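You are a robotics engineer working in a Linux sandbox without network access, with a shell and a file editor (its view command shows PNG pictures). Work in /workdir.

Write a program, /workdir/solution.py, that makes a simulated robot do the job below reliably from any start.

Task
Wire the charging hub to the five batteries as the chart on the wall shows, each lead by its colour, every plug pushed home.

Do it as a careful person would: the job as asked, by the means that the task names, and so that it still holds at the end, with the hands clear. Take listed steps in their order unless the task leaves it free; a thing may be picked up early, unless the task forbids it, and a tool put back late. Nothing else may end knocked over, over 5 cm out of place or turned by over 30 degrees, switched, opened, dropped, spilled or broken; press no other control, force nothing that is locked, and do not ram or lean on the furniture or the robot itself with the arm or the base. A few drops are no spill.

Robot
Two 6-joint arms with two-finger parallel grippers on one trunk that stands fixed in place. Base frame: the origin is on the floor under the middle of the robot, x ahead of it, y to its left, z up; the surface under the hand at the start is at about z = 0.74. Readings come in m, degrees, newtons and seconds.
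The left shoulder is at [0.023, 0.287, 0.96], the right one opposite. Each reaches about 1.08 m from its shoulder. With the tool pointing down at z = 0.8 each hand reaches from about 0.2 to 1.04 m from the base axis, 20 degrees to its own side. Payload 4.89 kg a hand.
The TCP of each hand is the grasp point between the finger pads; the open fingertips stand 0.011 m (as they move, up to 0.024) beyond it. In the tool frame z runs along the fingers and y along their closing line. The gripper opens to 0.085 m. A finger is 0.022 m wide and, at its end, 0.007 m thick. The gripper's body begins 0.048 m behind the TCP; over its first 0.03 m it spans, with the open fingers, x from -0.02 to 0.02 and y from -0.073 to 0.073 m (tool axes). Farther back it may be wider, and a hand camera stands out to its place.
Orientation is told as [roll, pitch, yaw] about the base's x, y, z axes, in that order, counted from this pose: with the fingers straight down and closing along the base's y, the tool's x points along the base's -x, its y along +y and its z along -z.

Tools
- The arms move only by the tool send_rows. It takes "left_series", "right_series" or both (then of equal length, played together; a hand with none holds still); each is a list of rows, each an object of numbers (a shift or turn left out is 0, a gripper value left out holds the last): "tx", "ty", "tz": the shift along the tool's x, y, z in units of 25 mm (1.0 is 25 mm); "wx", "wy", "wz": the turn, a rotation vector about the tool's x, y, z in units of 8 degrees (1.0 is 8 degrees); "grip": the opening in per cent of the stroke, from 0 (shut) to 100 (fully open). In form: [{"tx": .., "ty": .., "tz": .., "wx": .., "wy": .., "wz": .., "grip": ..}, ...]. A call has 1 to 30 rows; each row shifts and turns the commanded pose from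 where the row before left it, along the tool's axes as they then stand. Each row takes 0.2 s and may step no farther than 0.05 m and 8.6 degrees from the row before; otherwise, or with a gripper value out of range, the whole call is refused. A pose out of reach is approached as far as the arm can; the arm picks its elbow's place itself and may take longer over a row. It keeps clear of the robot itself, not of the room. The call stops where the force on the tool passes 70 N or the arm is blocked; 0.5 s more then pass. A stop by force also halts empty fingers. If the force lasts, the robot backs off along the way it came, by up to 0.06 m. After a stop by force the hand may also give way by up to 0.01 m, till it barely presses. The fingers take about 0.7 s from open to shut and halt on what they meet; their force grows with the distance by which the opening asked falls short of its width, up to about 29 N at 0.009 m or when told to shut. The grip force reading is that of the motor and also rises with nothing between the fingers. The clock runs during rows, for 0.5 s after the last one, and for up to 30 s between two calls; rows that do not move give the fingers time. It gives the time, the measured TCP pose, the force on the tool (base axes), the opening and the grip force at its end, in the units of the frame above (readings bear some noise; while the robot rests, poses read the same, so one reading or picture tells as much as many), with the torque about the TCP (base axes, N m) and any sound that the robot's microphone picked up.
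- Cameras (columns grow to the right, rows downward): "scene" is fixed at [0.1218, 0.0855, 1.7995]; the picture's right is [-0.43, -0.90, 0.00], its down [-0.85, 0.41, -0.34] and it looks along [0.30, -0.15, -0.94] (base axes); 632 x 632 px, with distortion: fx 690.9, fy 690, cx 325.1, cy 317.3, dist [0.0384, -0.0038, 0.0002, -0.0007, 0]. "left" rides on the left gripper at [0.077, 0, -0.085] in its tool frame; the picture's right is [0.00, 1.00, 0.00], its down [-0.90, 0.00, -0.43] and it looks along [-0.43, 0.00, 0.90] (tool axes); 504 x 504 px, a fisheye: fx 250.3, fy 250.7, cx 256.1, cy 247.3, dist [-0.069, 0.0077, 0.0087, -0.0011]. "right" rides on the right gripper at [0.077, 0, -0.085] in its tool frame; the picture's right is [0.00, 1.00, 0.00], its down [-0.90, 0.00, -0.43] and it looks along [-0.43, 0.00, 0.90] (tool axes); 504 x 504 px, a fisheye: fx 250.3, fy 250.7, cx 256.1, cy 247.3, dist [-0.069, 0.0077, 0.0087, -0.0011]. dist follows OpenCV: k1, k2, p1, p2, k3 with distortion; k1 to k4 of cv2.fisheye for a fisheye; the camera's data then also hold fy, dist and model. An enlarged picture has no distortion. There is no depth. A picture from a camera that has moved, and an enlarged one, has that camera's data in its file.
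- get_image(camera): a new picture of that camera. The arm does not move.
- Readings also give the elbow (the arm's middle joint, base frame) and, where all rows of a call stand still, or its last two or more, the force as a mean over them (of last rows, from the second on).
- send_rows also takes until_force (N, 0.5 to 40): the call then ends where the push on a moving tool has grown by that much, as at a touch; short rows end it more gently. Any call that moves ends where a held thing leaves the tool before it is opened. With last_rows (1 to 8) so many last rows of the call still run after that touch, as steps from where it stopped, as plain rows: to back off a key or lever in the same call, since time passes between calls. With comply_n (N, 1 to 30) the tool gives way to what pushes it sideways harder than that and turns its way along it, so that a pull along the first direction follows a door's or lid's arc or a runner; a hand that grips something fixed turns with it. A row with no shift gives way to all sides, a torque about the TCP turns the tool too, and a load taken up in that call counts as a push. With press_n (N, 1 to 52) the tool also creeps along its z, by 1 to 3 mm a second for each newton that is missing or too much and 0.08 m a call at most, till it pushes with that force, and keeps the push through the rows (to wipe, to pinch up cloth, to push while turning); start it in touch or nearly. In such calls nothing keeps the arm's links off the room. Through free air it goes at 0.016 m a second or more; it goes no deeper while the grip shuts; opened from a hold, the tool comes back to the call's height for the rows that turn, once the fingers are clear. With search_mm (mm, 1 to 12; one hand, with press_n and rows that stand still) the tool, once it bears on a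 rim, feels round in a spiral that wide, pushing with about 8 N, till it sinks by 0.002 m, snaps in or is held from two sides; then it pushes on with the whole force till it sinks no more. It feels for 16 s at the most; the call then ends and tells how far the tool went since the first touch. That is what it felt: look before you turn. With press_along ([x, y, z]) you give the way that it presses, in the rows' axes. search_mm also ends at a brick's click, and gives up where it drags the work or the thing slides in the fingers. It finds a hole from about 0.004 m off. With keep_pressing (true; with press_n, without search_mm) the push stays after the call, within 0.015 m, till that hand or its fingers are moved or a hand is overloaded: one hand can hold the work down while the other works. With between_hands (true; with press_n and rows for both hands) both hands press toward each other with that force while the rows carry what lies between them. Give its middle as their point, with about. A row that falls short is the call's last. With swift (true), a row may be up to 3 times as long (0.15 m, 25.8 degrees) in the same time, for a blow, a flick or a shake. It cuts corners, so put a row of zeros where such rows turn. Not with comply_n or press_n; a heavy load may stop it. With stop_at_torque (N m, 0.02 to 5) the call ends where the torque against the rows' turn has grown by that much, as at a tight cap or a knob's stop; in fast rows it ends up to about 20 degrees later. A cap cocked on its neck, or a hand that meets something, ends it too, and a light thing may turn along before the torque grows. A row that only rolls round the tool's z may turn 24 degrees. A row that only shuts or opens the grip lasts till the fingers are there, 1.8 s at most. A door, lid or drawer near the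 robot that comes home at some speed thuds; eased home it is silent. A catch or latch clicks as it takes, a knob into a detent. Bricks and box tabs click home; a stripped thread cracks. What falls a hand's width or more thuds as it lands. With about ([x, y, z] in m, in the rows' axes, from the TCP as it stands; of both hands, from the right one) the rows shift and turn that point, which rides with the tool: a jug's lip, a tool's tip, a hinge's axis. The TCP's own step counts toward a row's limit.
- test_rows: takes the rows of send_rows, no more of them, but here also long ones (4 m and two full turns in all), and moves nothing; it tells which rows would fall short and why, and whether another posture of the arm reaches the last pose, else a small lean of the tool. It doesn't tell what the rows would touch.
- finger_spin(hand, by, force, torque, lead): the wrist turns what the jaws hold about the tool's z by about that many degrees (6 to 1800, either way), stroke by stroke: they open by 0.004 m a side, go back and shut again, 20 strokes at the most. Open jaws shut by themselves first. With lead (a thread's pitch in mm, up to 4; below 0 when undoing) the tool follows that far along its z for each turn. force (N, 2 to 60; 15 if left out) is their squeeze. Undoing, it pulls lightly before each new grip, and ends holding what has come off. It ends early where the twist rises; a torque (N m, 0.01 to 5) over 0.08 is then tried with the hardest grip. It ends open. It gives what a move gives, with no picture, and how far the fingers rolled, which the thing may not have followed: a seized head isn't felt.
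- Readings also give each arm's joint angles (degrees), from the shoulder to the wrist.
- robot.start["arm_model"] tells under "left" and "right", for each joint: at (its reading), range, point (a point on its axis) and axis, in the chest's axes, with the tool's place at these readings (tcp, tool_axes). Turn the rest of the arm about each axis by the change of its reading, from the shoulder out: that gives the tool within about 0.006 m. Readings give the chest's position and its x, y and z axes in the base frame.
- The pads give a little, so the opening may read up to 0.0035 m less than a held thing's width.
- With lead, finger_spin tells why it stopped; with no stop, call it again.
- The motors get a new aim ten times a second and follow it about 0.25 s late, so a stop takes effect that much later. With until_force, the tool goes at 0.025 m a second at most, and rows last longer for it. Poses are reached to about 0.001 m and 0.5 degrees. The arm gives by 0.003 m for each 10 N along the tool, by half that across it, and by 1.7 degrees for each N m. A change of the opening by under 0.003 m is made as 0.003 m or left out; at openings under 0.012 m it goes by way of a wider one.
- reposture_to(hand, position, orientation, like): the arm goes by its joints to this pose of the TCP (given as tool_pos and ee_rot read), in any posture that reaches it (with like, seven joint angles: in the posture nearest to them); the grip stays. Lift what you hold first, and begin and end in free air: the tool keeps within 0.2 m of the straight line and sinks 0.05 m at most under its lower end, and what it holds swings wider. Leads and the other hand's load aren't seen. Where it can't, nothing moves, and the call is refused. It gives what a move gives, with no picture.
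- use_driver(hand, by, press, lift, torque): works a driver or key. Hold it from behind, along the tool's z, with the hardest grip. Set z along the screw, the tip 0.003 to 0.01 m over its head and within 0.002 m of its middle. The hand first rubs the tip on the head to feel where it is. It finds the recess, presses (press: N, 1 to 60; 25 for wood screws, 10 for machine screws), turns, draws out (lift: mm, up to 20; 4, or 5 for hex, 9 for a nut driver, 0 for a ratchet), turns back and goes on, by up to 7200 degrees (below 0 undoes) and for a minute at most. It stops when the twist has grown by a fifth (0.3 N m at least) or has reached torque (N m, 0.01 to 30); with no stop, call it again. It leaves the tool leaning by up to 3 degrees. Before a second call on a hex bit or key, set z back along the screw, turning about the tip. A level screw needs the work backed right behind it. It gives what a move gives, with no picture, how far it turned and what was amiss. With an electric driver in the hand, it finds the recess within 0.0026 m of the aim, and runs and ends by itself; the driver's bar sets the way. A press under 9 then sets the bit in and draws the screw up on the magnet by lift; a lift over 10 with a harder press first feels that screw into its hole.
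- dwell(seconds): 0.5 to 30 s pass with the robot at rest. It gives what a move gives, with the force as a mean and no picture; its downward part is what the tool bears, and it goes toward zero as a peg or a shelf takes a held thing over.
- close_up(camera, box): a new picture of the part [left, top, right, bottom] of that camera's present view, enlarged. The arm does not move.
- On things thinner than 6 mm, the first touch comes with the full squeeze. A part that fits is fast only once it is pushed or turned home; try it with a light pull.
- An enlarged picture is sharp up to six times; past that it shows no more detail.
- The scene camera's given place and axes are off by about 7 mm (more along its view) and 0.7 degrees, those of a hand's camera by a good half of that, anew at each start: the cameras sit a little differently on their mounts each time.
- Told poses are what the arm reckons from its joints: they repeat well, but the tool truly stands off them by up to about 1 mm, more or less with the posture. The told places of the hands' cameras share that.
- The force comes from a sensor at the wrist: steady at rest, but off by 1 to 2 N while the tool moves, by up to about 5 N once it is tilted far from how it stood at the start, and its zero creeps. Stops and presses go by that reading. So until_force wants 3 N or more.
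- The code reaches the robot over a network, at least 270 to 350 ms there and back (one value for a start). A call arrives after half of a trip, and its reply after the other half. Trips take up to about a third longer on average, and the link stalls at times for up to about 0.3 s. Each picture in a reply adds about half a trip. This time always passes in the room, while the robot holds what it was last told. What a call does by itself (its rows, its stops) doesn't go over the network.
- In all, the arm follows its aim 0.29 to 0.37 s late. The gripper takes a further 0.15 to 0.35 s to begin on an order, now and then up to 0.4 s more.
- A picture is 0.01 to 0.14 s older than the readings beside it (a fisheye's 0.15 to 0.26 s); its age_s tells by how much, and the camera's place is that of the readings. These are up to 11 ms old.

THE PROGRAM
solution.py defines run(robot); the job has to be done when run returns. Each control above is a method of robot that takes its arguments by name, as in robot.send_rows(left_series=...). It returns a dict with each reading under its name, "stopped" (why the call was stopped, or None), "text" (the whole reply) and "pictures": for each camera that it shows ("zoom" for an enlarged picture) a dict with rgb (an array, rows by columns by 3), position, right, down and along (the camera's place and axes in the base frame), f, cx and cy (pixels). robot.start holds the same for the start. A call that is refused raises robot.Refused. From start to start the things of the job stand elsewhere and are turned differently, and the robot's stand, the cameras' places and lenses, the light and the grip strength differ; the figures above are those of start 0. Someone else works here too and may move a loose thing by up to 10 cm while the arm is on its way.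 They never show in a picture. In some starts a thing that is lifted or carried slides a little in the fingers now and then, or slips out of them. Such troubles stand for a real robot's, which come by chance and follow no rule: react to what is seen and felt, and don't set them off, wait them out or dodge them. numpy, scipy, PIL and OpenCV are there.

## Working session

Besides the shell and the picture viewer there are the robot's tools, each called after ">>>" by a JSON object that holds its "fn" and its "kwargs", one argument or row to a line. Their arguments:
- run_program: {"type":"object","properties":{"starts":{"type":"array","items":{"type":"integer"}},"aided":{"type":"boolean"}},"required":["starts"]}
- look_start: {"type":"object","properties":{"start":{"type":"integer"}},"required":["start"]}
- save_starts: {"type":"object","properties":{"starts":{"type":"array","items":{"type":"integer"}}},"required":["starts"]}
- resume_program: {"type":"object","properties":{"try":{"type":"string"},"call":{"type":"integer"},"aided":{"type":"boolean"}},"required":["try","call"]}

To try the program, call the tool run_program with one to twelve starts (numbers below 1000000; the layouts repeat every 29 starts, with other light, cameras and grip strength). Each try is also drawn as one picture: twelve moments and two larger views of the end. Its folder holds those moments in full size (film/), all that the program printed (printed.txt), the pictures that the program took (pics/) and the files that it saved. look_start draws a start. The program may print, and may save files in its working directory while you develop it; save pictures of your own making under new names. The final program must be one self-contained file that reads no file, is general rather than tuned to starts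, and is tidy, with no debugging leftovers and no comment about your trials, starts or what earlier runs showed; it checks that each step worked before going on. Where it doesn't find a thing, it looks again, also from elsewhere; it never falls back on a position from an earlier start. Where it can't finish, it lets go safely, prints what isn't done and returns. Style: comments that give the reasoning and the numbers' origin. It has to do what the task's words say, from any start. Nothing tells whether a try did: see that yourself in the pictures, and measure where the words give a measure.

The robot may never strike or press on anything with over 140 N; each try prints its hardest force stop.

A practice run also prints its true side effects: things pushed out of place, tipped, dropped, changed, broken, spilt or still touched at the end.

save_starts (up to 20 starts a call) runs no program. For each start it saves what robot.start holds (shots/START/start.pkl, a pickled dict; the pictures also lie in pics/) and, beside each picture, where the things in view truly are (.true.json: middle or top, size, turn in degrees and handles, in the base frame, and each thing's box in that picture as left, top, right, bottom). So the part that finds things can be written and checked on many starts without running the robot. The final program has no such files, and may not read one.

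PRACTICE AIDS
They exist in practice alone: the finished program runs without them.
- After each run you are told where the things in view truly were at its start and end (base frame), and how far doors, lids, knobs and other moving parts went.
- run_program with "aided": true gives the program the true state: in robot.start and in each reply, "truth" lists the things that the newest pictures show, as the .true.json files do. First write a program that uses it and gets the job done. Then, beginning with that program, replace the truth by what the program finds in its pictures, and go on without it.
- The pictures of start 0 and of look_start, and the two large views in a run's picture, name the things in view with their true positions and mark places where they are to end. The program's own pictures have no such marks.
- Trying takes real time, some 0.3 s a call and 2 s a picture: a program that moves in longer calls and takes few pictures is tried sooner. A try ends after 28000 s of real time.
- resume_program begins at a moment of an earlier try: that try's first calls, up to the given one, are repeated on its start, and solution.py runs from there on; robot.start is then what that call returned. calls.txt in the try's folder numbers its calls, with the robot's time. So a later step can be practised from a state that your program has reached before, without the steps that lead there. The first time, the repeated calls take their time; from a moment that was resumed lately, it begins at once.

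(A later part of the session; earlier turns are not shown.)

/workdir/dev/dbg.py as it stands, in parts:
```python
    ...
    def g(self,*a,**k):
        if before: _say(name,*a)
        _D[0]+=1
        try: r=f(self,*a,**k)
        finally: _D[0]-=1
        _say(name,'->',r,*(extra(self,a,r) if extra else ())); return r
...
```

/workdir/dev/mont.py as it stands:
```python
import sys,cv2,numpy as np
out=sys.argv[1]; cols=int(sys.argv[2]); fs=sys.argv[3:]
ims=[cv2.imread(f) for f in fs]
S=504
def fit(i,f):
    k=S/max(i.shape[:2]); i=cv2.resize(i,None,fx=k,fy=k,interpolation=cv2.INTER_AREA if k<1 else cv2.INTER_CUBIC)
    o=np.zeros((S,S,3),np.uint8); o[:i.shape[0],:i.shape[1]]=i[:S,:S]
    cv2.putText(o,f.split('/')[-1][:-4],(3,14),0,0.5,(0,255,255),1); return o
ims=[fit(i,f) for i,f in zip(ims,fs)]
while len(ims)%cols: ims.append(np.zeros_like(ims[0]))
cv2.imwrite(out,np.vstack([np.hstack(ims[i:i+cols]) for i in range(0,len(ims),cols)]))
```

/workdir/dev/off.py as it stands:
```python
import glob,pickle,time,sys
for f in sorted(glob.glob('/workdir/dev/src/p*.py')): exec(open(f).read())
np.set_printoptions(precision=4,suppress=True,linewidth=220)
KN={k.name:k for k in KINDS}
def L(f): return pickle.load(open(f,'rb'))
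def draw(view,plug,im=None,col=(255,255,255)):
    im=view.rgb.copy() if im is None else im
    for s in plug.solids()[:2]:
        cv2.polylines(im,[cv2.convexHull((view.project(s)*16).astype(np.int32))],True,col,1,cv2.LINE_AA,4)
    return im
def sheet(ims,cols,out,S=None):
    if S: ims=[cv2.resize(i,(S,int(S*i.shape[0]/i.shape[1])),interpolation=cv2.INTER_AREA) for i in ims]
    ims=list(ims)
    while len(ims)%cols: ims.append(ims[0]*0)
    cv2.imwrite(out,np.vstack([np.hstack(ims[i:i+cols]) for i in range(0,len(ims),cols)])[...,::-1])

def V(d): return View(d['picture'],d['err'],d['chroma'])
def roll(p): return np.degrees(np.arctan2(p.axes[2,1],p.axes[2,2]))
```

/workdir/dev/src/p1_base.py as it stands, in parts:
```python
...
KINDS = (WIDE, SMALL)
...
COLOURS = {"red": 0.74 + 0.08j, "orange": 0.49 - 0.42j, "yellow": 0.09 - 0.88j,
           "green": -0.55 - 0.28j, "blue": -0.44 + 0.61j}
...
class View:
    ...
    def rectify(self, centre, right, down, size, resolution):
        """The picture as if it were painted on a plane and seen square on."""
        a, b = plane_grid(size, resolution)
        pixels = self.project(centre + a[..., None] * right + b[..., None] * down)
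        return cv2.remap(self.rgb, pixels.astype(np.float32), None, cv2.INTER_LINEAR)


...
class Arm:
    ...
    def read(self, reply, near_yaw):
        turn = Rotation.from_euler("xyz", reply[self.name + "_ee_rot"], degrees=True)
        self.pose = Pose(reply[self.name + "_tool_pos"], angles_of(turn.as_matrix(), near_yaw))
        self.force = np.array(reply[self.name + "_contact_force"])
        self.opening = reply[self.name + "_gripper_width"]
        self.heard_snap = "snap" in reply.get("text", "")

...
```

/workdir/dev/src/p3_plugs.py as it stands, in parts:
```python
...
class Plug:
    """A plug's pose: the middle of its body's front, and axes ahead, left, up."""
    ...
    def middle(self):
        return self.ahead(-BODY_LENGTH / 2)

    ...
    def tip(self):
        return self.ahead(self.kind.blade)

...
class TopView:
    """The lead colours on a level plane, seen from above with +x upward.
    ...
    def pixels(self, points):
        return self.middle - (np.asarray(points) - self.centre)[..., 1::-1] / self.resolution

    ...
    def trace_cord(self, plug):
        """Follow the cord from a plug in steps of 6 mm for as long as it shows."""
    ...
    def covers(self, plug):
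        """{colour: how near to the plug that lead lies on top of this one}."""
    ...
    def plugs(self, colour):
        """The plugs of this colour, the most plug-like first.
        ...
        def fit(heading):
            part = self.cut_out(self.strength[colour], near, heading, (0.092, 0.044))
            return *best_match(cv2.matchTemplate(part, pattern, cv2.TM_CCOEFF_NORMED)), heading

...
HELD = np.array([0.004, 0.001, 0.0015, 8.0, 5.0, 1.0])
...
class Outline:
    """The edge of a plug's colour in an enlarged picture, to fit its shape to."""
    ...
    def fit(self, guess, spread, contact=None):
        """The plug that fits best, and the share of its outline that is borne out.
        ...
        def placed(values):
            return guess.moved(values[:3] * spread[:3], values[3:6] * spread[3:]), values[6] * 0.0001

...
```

View /workdir/v/a.png

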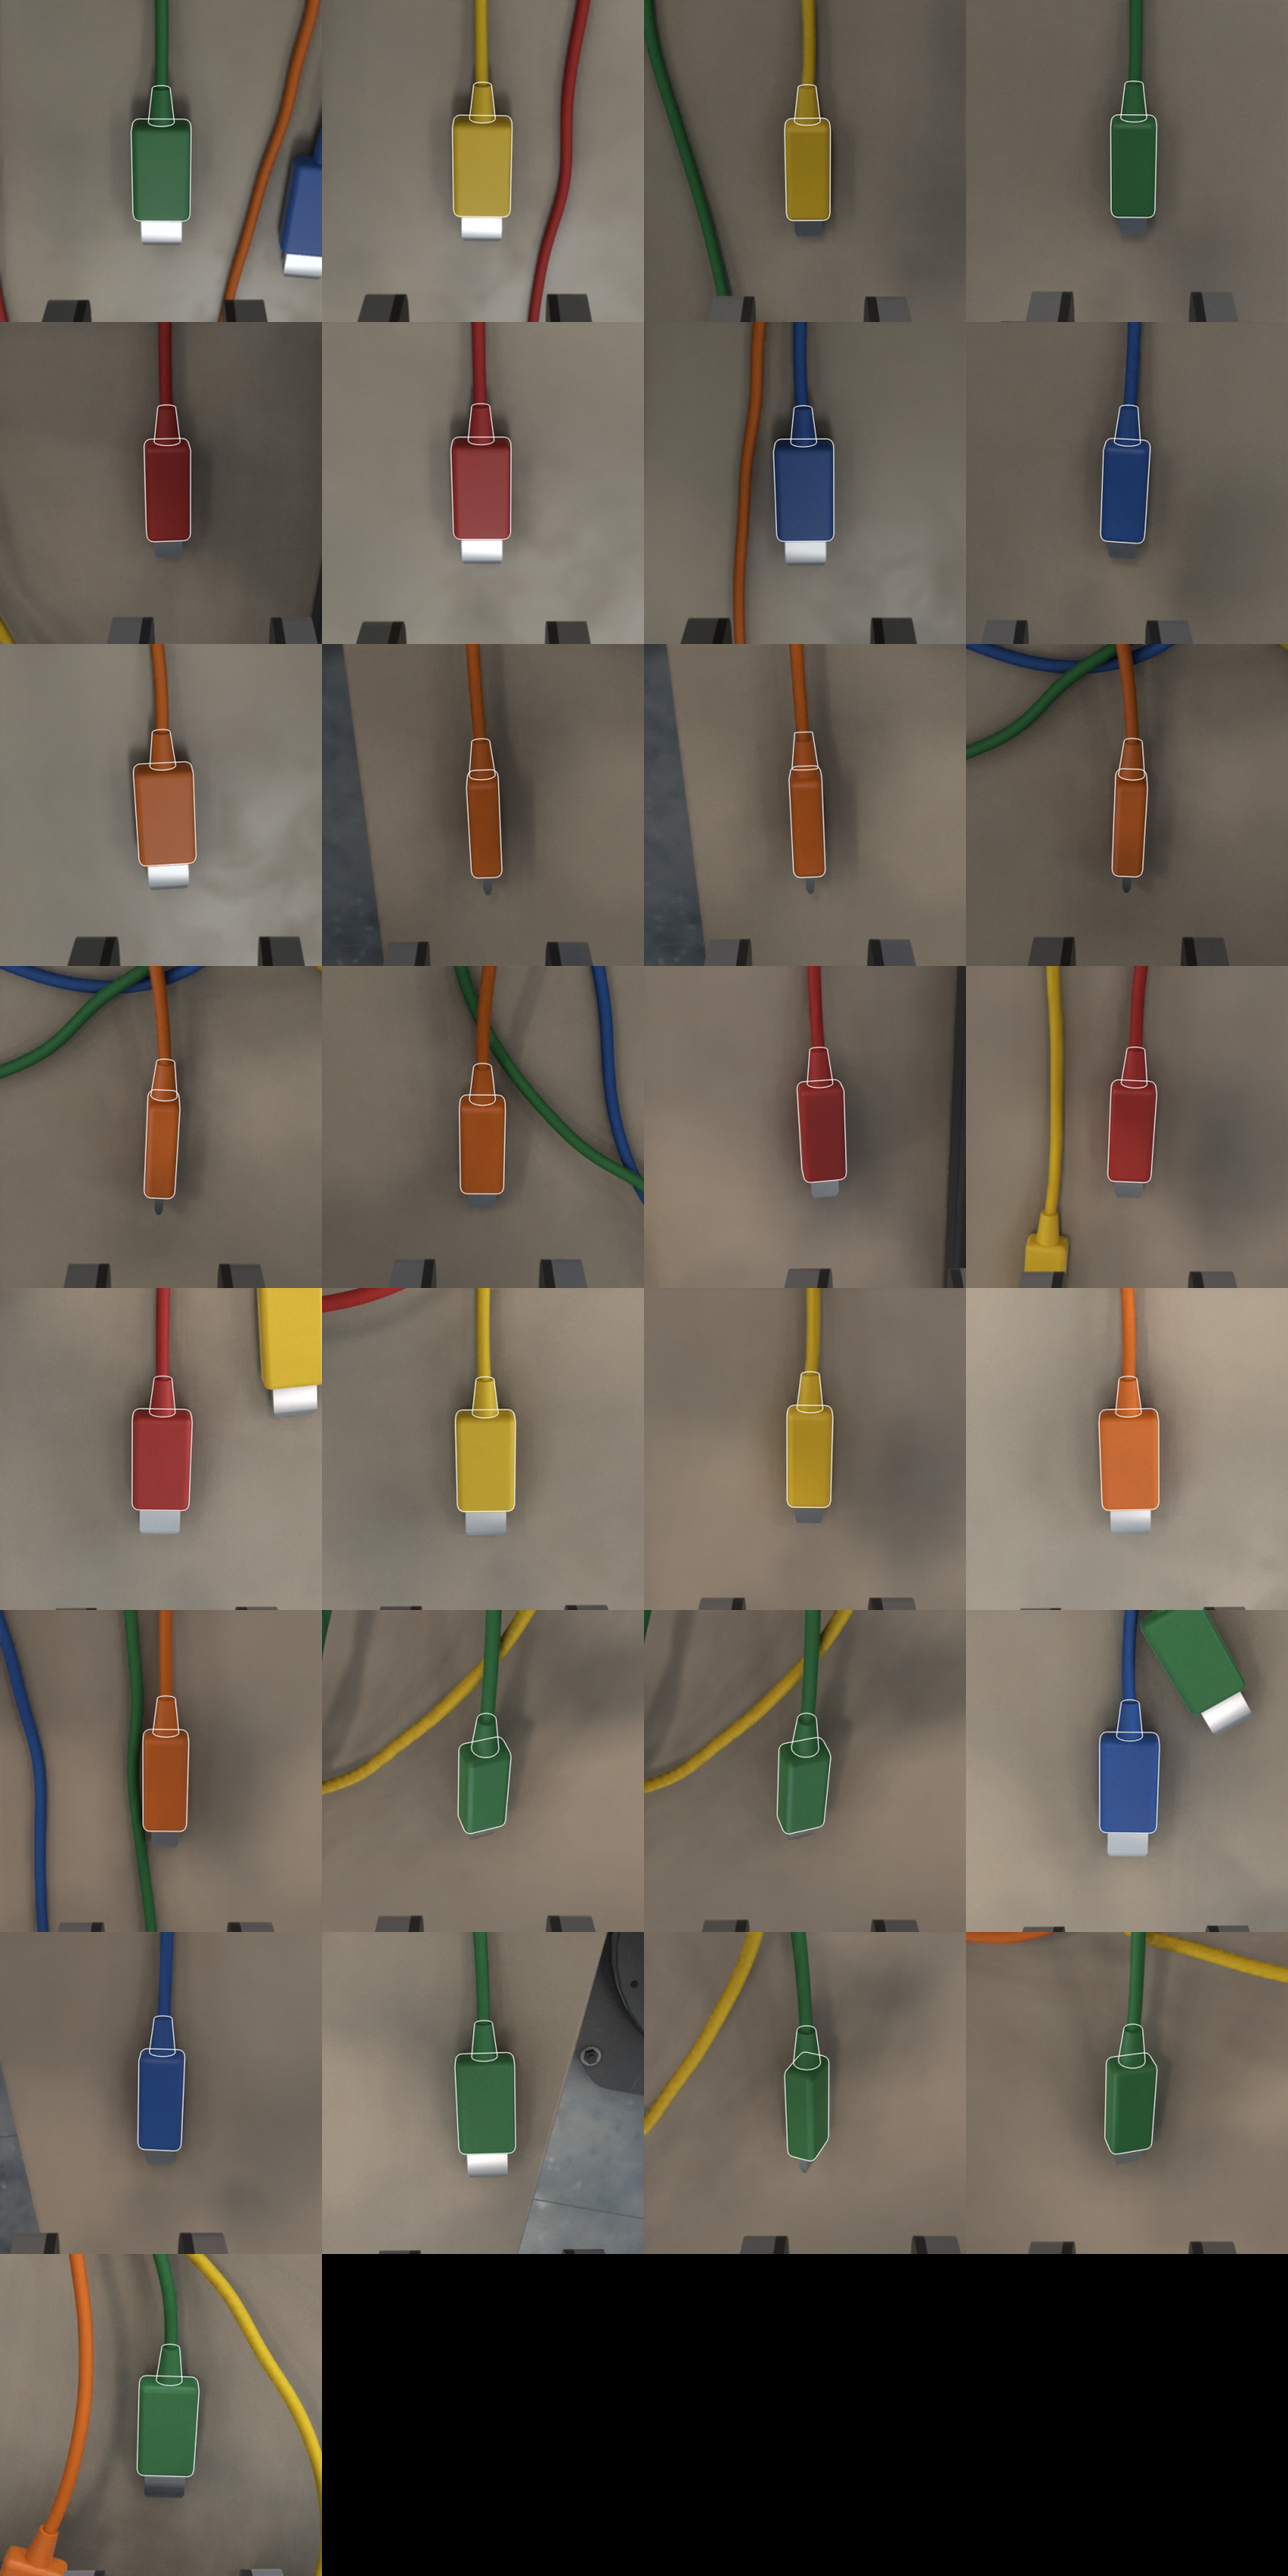

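```bash
cd /workdir && cat > /tmp/t5.py <<'E'
src=''.join(open(f).read() for f in sorted(__import__('glob').glob('/workdir/dev/src/p[123]*.py')))
exec(open('/workdir/dev/off.py').read())
fs=[f for f in sorted(glob.glob('runs/011_start*/v*_plug_in.pkl')) if L(f)['face_x'] is None and abs(L(f)['pose'][1][2])<3]
for fat in (0.0001,0.0004):
  exec(src.replace('values[6] * 0.0001',f'values[6] * {fat}'))
  KN={k.name:k for k in KINDS}
  for up in (0.0015,0.0007):
    E={'wide':[],'small':[]}
    for f in fs:
        d=L(f); v=V(d); c,k,fr,ax=d['guess']; g=Plug(c,KN[k],fr+0.0005*Z,ax); t=d['truth'][f'{c} {k} plug']
        sp=HELD.copy(); sp[2]=up
        p,s=Outline(v,g).fit(g,sp)
        tz=t['centre'][2]+0.0245*np.sin(np.radians(t['tilt']-90))
        E[k].append([*(((p.tip+p.tail)/2-t['centre'])*1000),p.pitch-(t['tilt']-90),(p.tip[2]-tz)*1000,(g.tip[2]-tz)*1000])
    for k in E: print(fat,up,k,np.round(np.mean(E[k],0),2),np.round(np.std(E[k],0),2))
E
python /tmp/t5.py
cat > /tmp/t6.py <<'E'
exec(open('/workdir/dev/off.py').read())
ims=[]
for run,ns in (('011_start0',(18,22)),('011_start6',(18,48,53,63))):
  for n in ns:
    a,b=[L(glob.glob(f'runs/{run}/v{m:03d}_look*.pkl')[0]) for m in (n,n+1)]
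    mid=np.mean([p[2] for p in a['ports'].values()],0); c=np.array([mid[0]-0.11,mid[1],mid[2]-0.03])
    top=TopView([V(a),V(b)],c,(1.26,0.4),0.0015)
    h=[v.rectify(c,-Y,-X,(1.26,0.4),0.0015) for v in top.views]; w=h[0].shape[1]//2; im=np.hstack([h[0][:,:w],h[1][:,w:]]).copy()
    out=[]
    for col in COLOURS:
        for p in top.plugs(col)[:2]:
            tr=top.trace_cord(p); cv=top.covers(p)
            out.append(f"{col[0]}{p.middle[1]:.2f}:{tr[-1].length if tr else 0:.2f}"+''.join(f' {k[0]}@{v:.2f}' for k,v in cv.items()))
            for q in tr[::3]: cv2.circle(im,top.pixels(q.point).round().astype(int),1,(255,255,255) if q.shows else (0,0,0),-1)
    print(run,n,' | '.join(out)); ims.append(im[30:250])
sheet(ims,2,'v/a.png')
E
python /tmp/t6.py
```

```text
0.0001 0.0015 wide [ 1.02  0.76 -0.81  1.04 -0.37 -0.16] [0.44 0.34 0.53 0.62 0.56 0.35]
0.0001 0.0015 small [ 0.34 -0.01 -1.13 -0.28 -1.24  0.17] [0.76 0.41 0.83 1.05 0.55 0.71]
0.0001 0.0007 wide [ 0.73  0.76 -0.44  0.79 -0.1  -0.16] [0.41 0.34 0.3  0.6  0.43 0.35]
0.0001 0.0007 small [-0.3  -0.   -0.28 -1.   -0.68  0.17] [0.75 0.4  0.72 0.92 0.51 0.71]
0.0004 0.0015 wide [ 0.71  0.76 -0.44  0.94 -0.04 -0.16] [0.34 0.34 0.44 0.6  0.54 0.35]
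0.0004 0.0015 small [-0.39 -0.03 -0.24 -0.38 -0.39  0.17] [0.81 0.4  0.77 0.84 0.61 0.71]
0.0004 0.0007 wide [ 0.58  0.76 -0.26  0.84  0.1  -0.16] [0.41 0.34 0.27 0.61 0.43 0.35]
0.0004 0.0007 small [-0.6  -0.03  0.04 -0.59 -0.2   0.17] [0.79 0.4  0.68 0.76 0.59 0.71]
011_start0 18 r-0.24:0.50 o@0.12 y@0.11 | r0.31:0.38 | o-0.18:0.50 | o0.36:0.50 | y-0.35:0.50 | y0.19:0.50 | g-0.42:0.50 | g0.12:0.50 | b-0.42:0.13 | b0.13:0.03
011_start0 22 r-0.24:0.50 o@0.11 y@0.11 | r0.31:0.38 | o-0.18:0.50 | o0.36:0.50 | y-0.35:0.50 | y0.19:0.50 | g-0.42:0.50 | g0.04:0.50 | b-0.42:0.11 | b0.13:0.00
011_start6 18 r-0.38:0.50 | r0.17:0.50 | o-0.35:0.50 | o0.20:0.50 | y-0.42:0.50 | y0.12:0.50 | g-0.45:0.50 | g0.08:0.50 | b-0.54:0.17 | b-0.00:0.05
011_start6 48 r-0.30:0.50 o@0.11 y@0.11 | r0.07:0.38 o@0.16 | o-0.35:0.50 y@0.43 | o-0.10:0.50 y@0.09 | y-0.43:0.50 | y-0.02:0.50 | g-0.46:0.50 | g0.09:0.50 | b-0.54:0.15 | b0.00:0.05
011_start6 53 r-0.30:0.50 o@0.10 y@0.11 | r0.07:0.38 o@0.25 | o-0.37:0.50 g@0.09 | o-0.10:0.50 g@0.43 | y-0.43:0.50 o@0.37 g@0.05 | y-0.02:0.50 o@0.14 g@0.38 | g-0.40:0.50 | g-0.03:0.50 | b-0.54:0.14 | b0.00:0.07 g@0.04
011_start6 63 r-0.30:0.10 | r0.07:0.50 o@0.41 y@0.40 | o-0.37:0.08 | o-0.11:0.12 | y-0.43:0.50 o@0.37 g@0.05 | y-0.02:0.50 o@0.14 g@0.38 | g-0.40:0.08 | g-0.04:0.50 | b-0.43:0.50 g@0.14 | b0.02:0.50 g@0.36
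```

View /workdir/v/a.png

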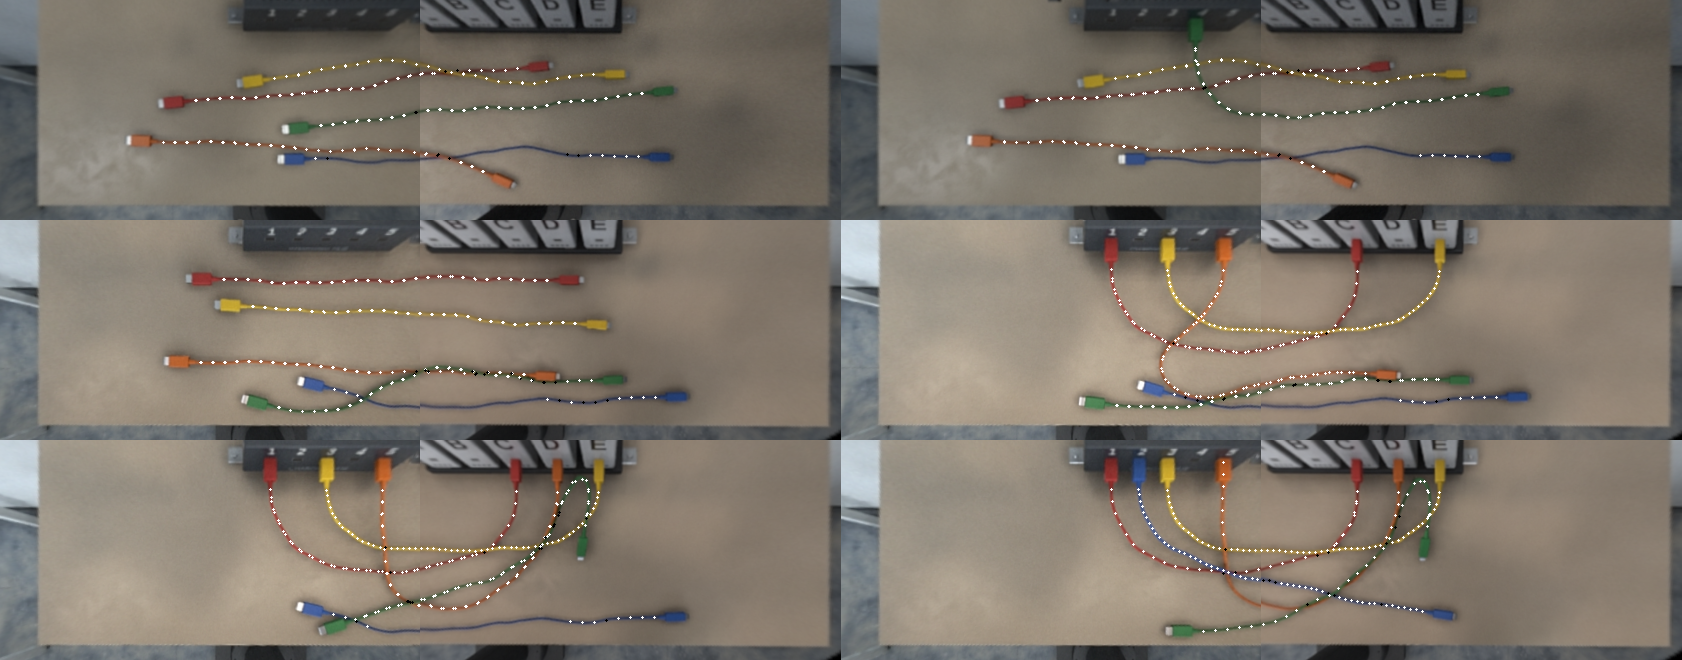

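```bash
cd /workdir && R=runs/011_start6; sed -n '/work_on <orange small/,/plug_in right/p' $R/log.txt | cut -c1-150; sed -n 208,218p $R/calls.txt; python dev/mont.py v/a.png 3 $R/v050*.jpg $R/v051*.jpg $R/v052*.jpg
```

```text
 206  335.6 work_on <orange small [ 355.1 -346.3  744.5] a[-93.   0.  -0.]>
 209  341.8   fit v050_examine <orange small [ 354.5 -347.2  743.8] a[-93.7  -0.1  -1.1]> 0.8800 moved [ 0.9 -0.3 -0.9] err [-0.4 -0.2 -0.1] true yaw 
 212  348.3   touch_down -> 0.0005 right <[ 354.8 -341.2  764. ] [-93.7   0.    0. ]>
 213  354.2   grip 0.0000 -> 0.0141 39.1000
 214  355.7   plug_in right <orange small [  6.4   0.  -20.9] a[ 0.   0.  -1.1]>
208 341.8 s send_rows
209 342.1 s close_up
210 343.2 s test_rows
211 344.9 s send_rows
212 348.3 s send_rows
213 354.2 s send_rows
214 355.7 s send_rows
215 356.0 s test_rows
216 360.3 s send_rows
217 360.6 s close_up
218 362.1 s send_rows
```

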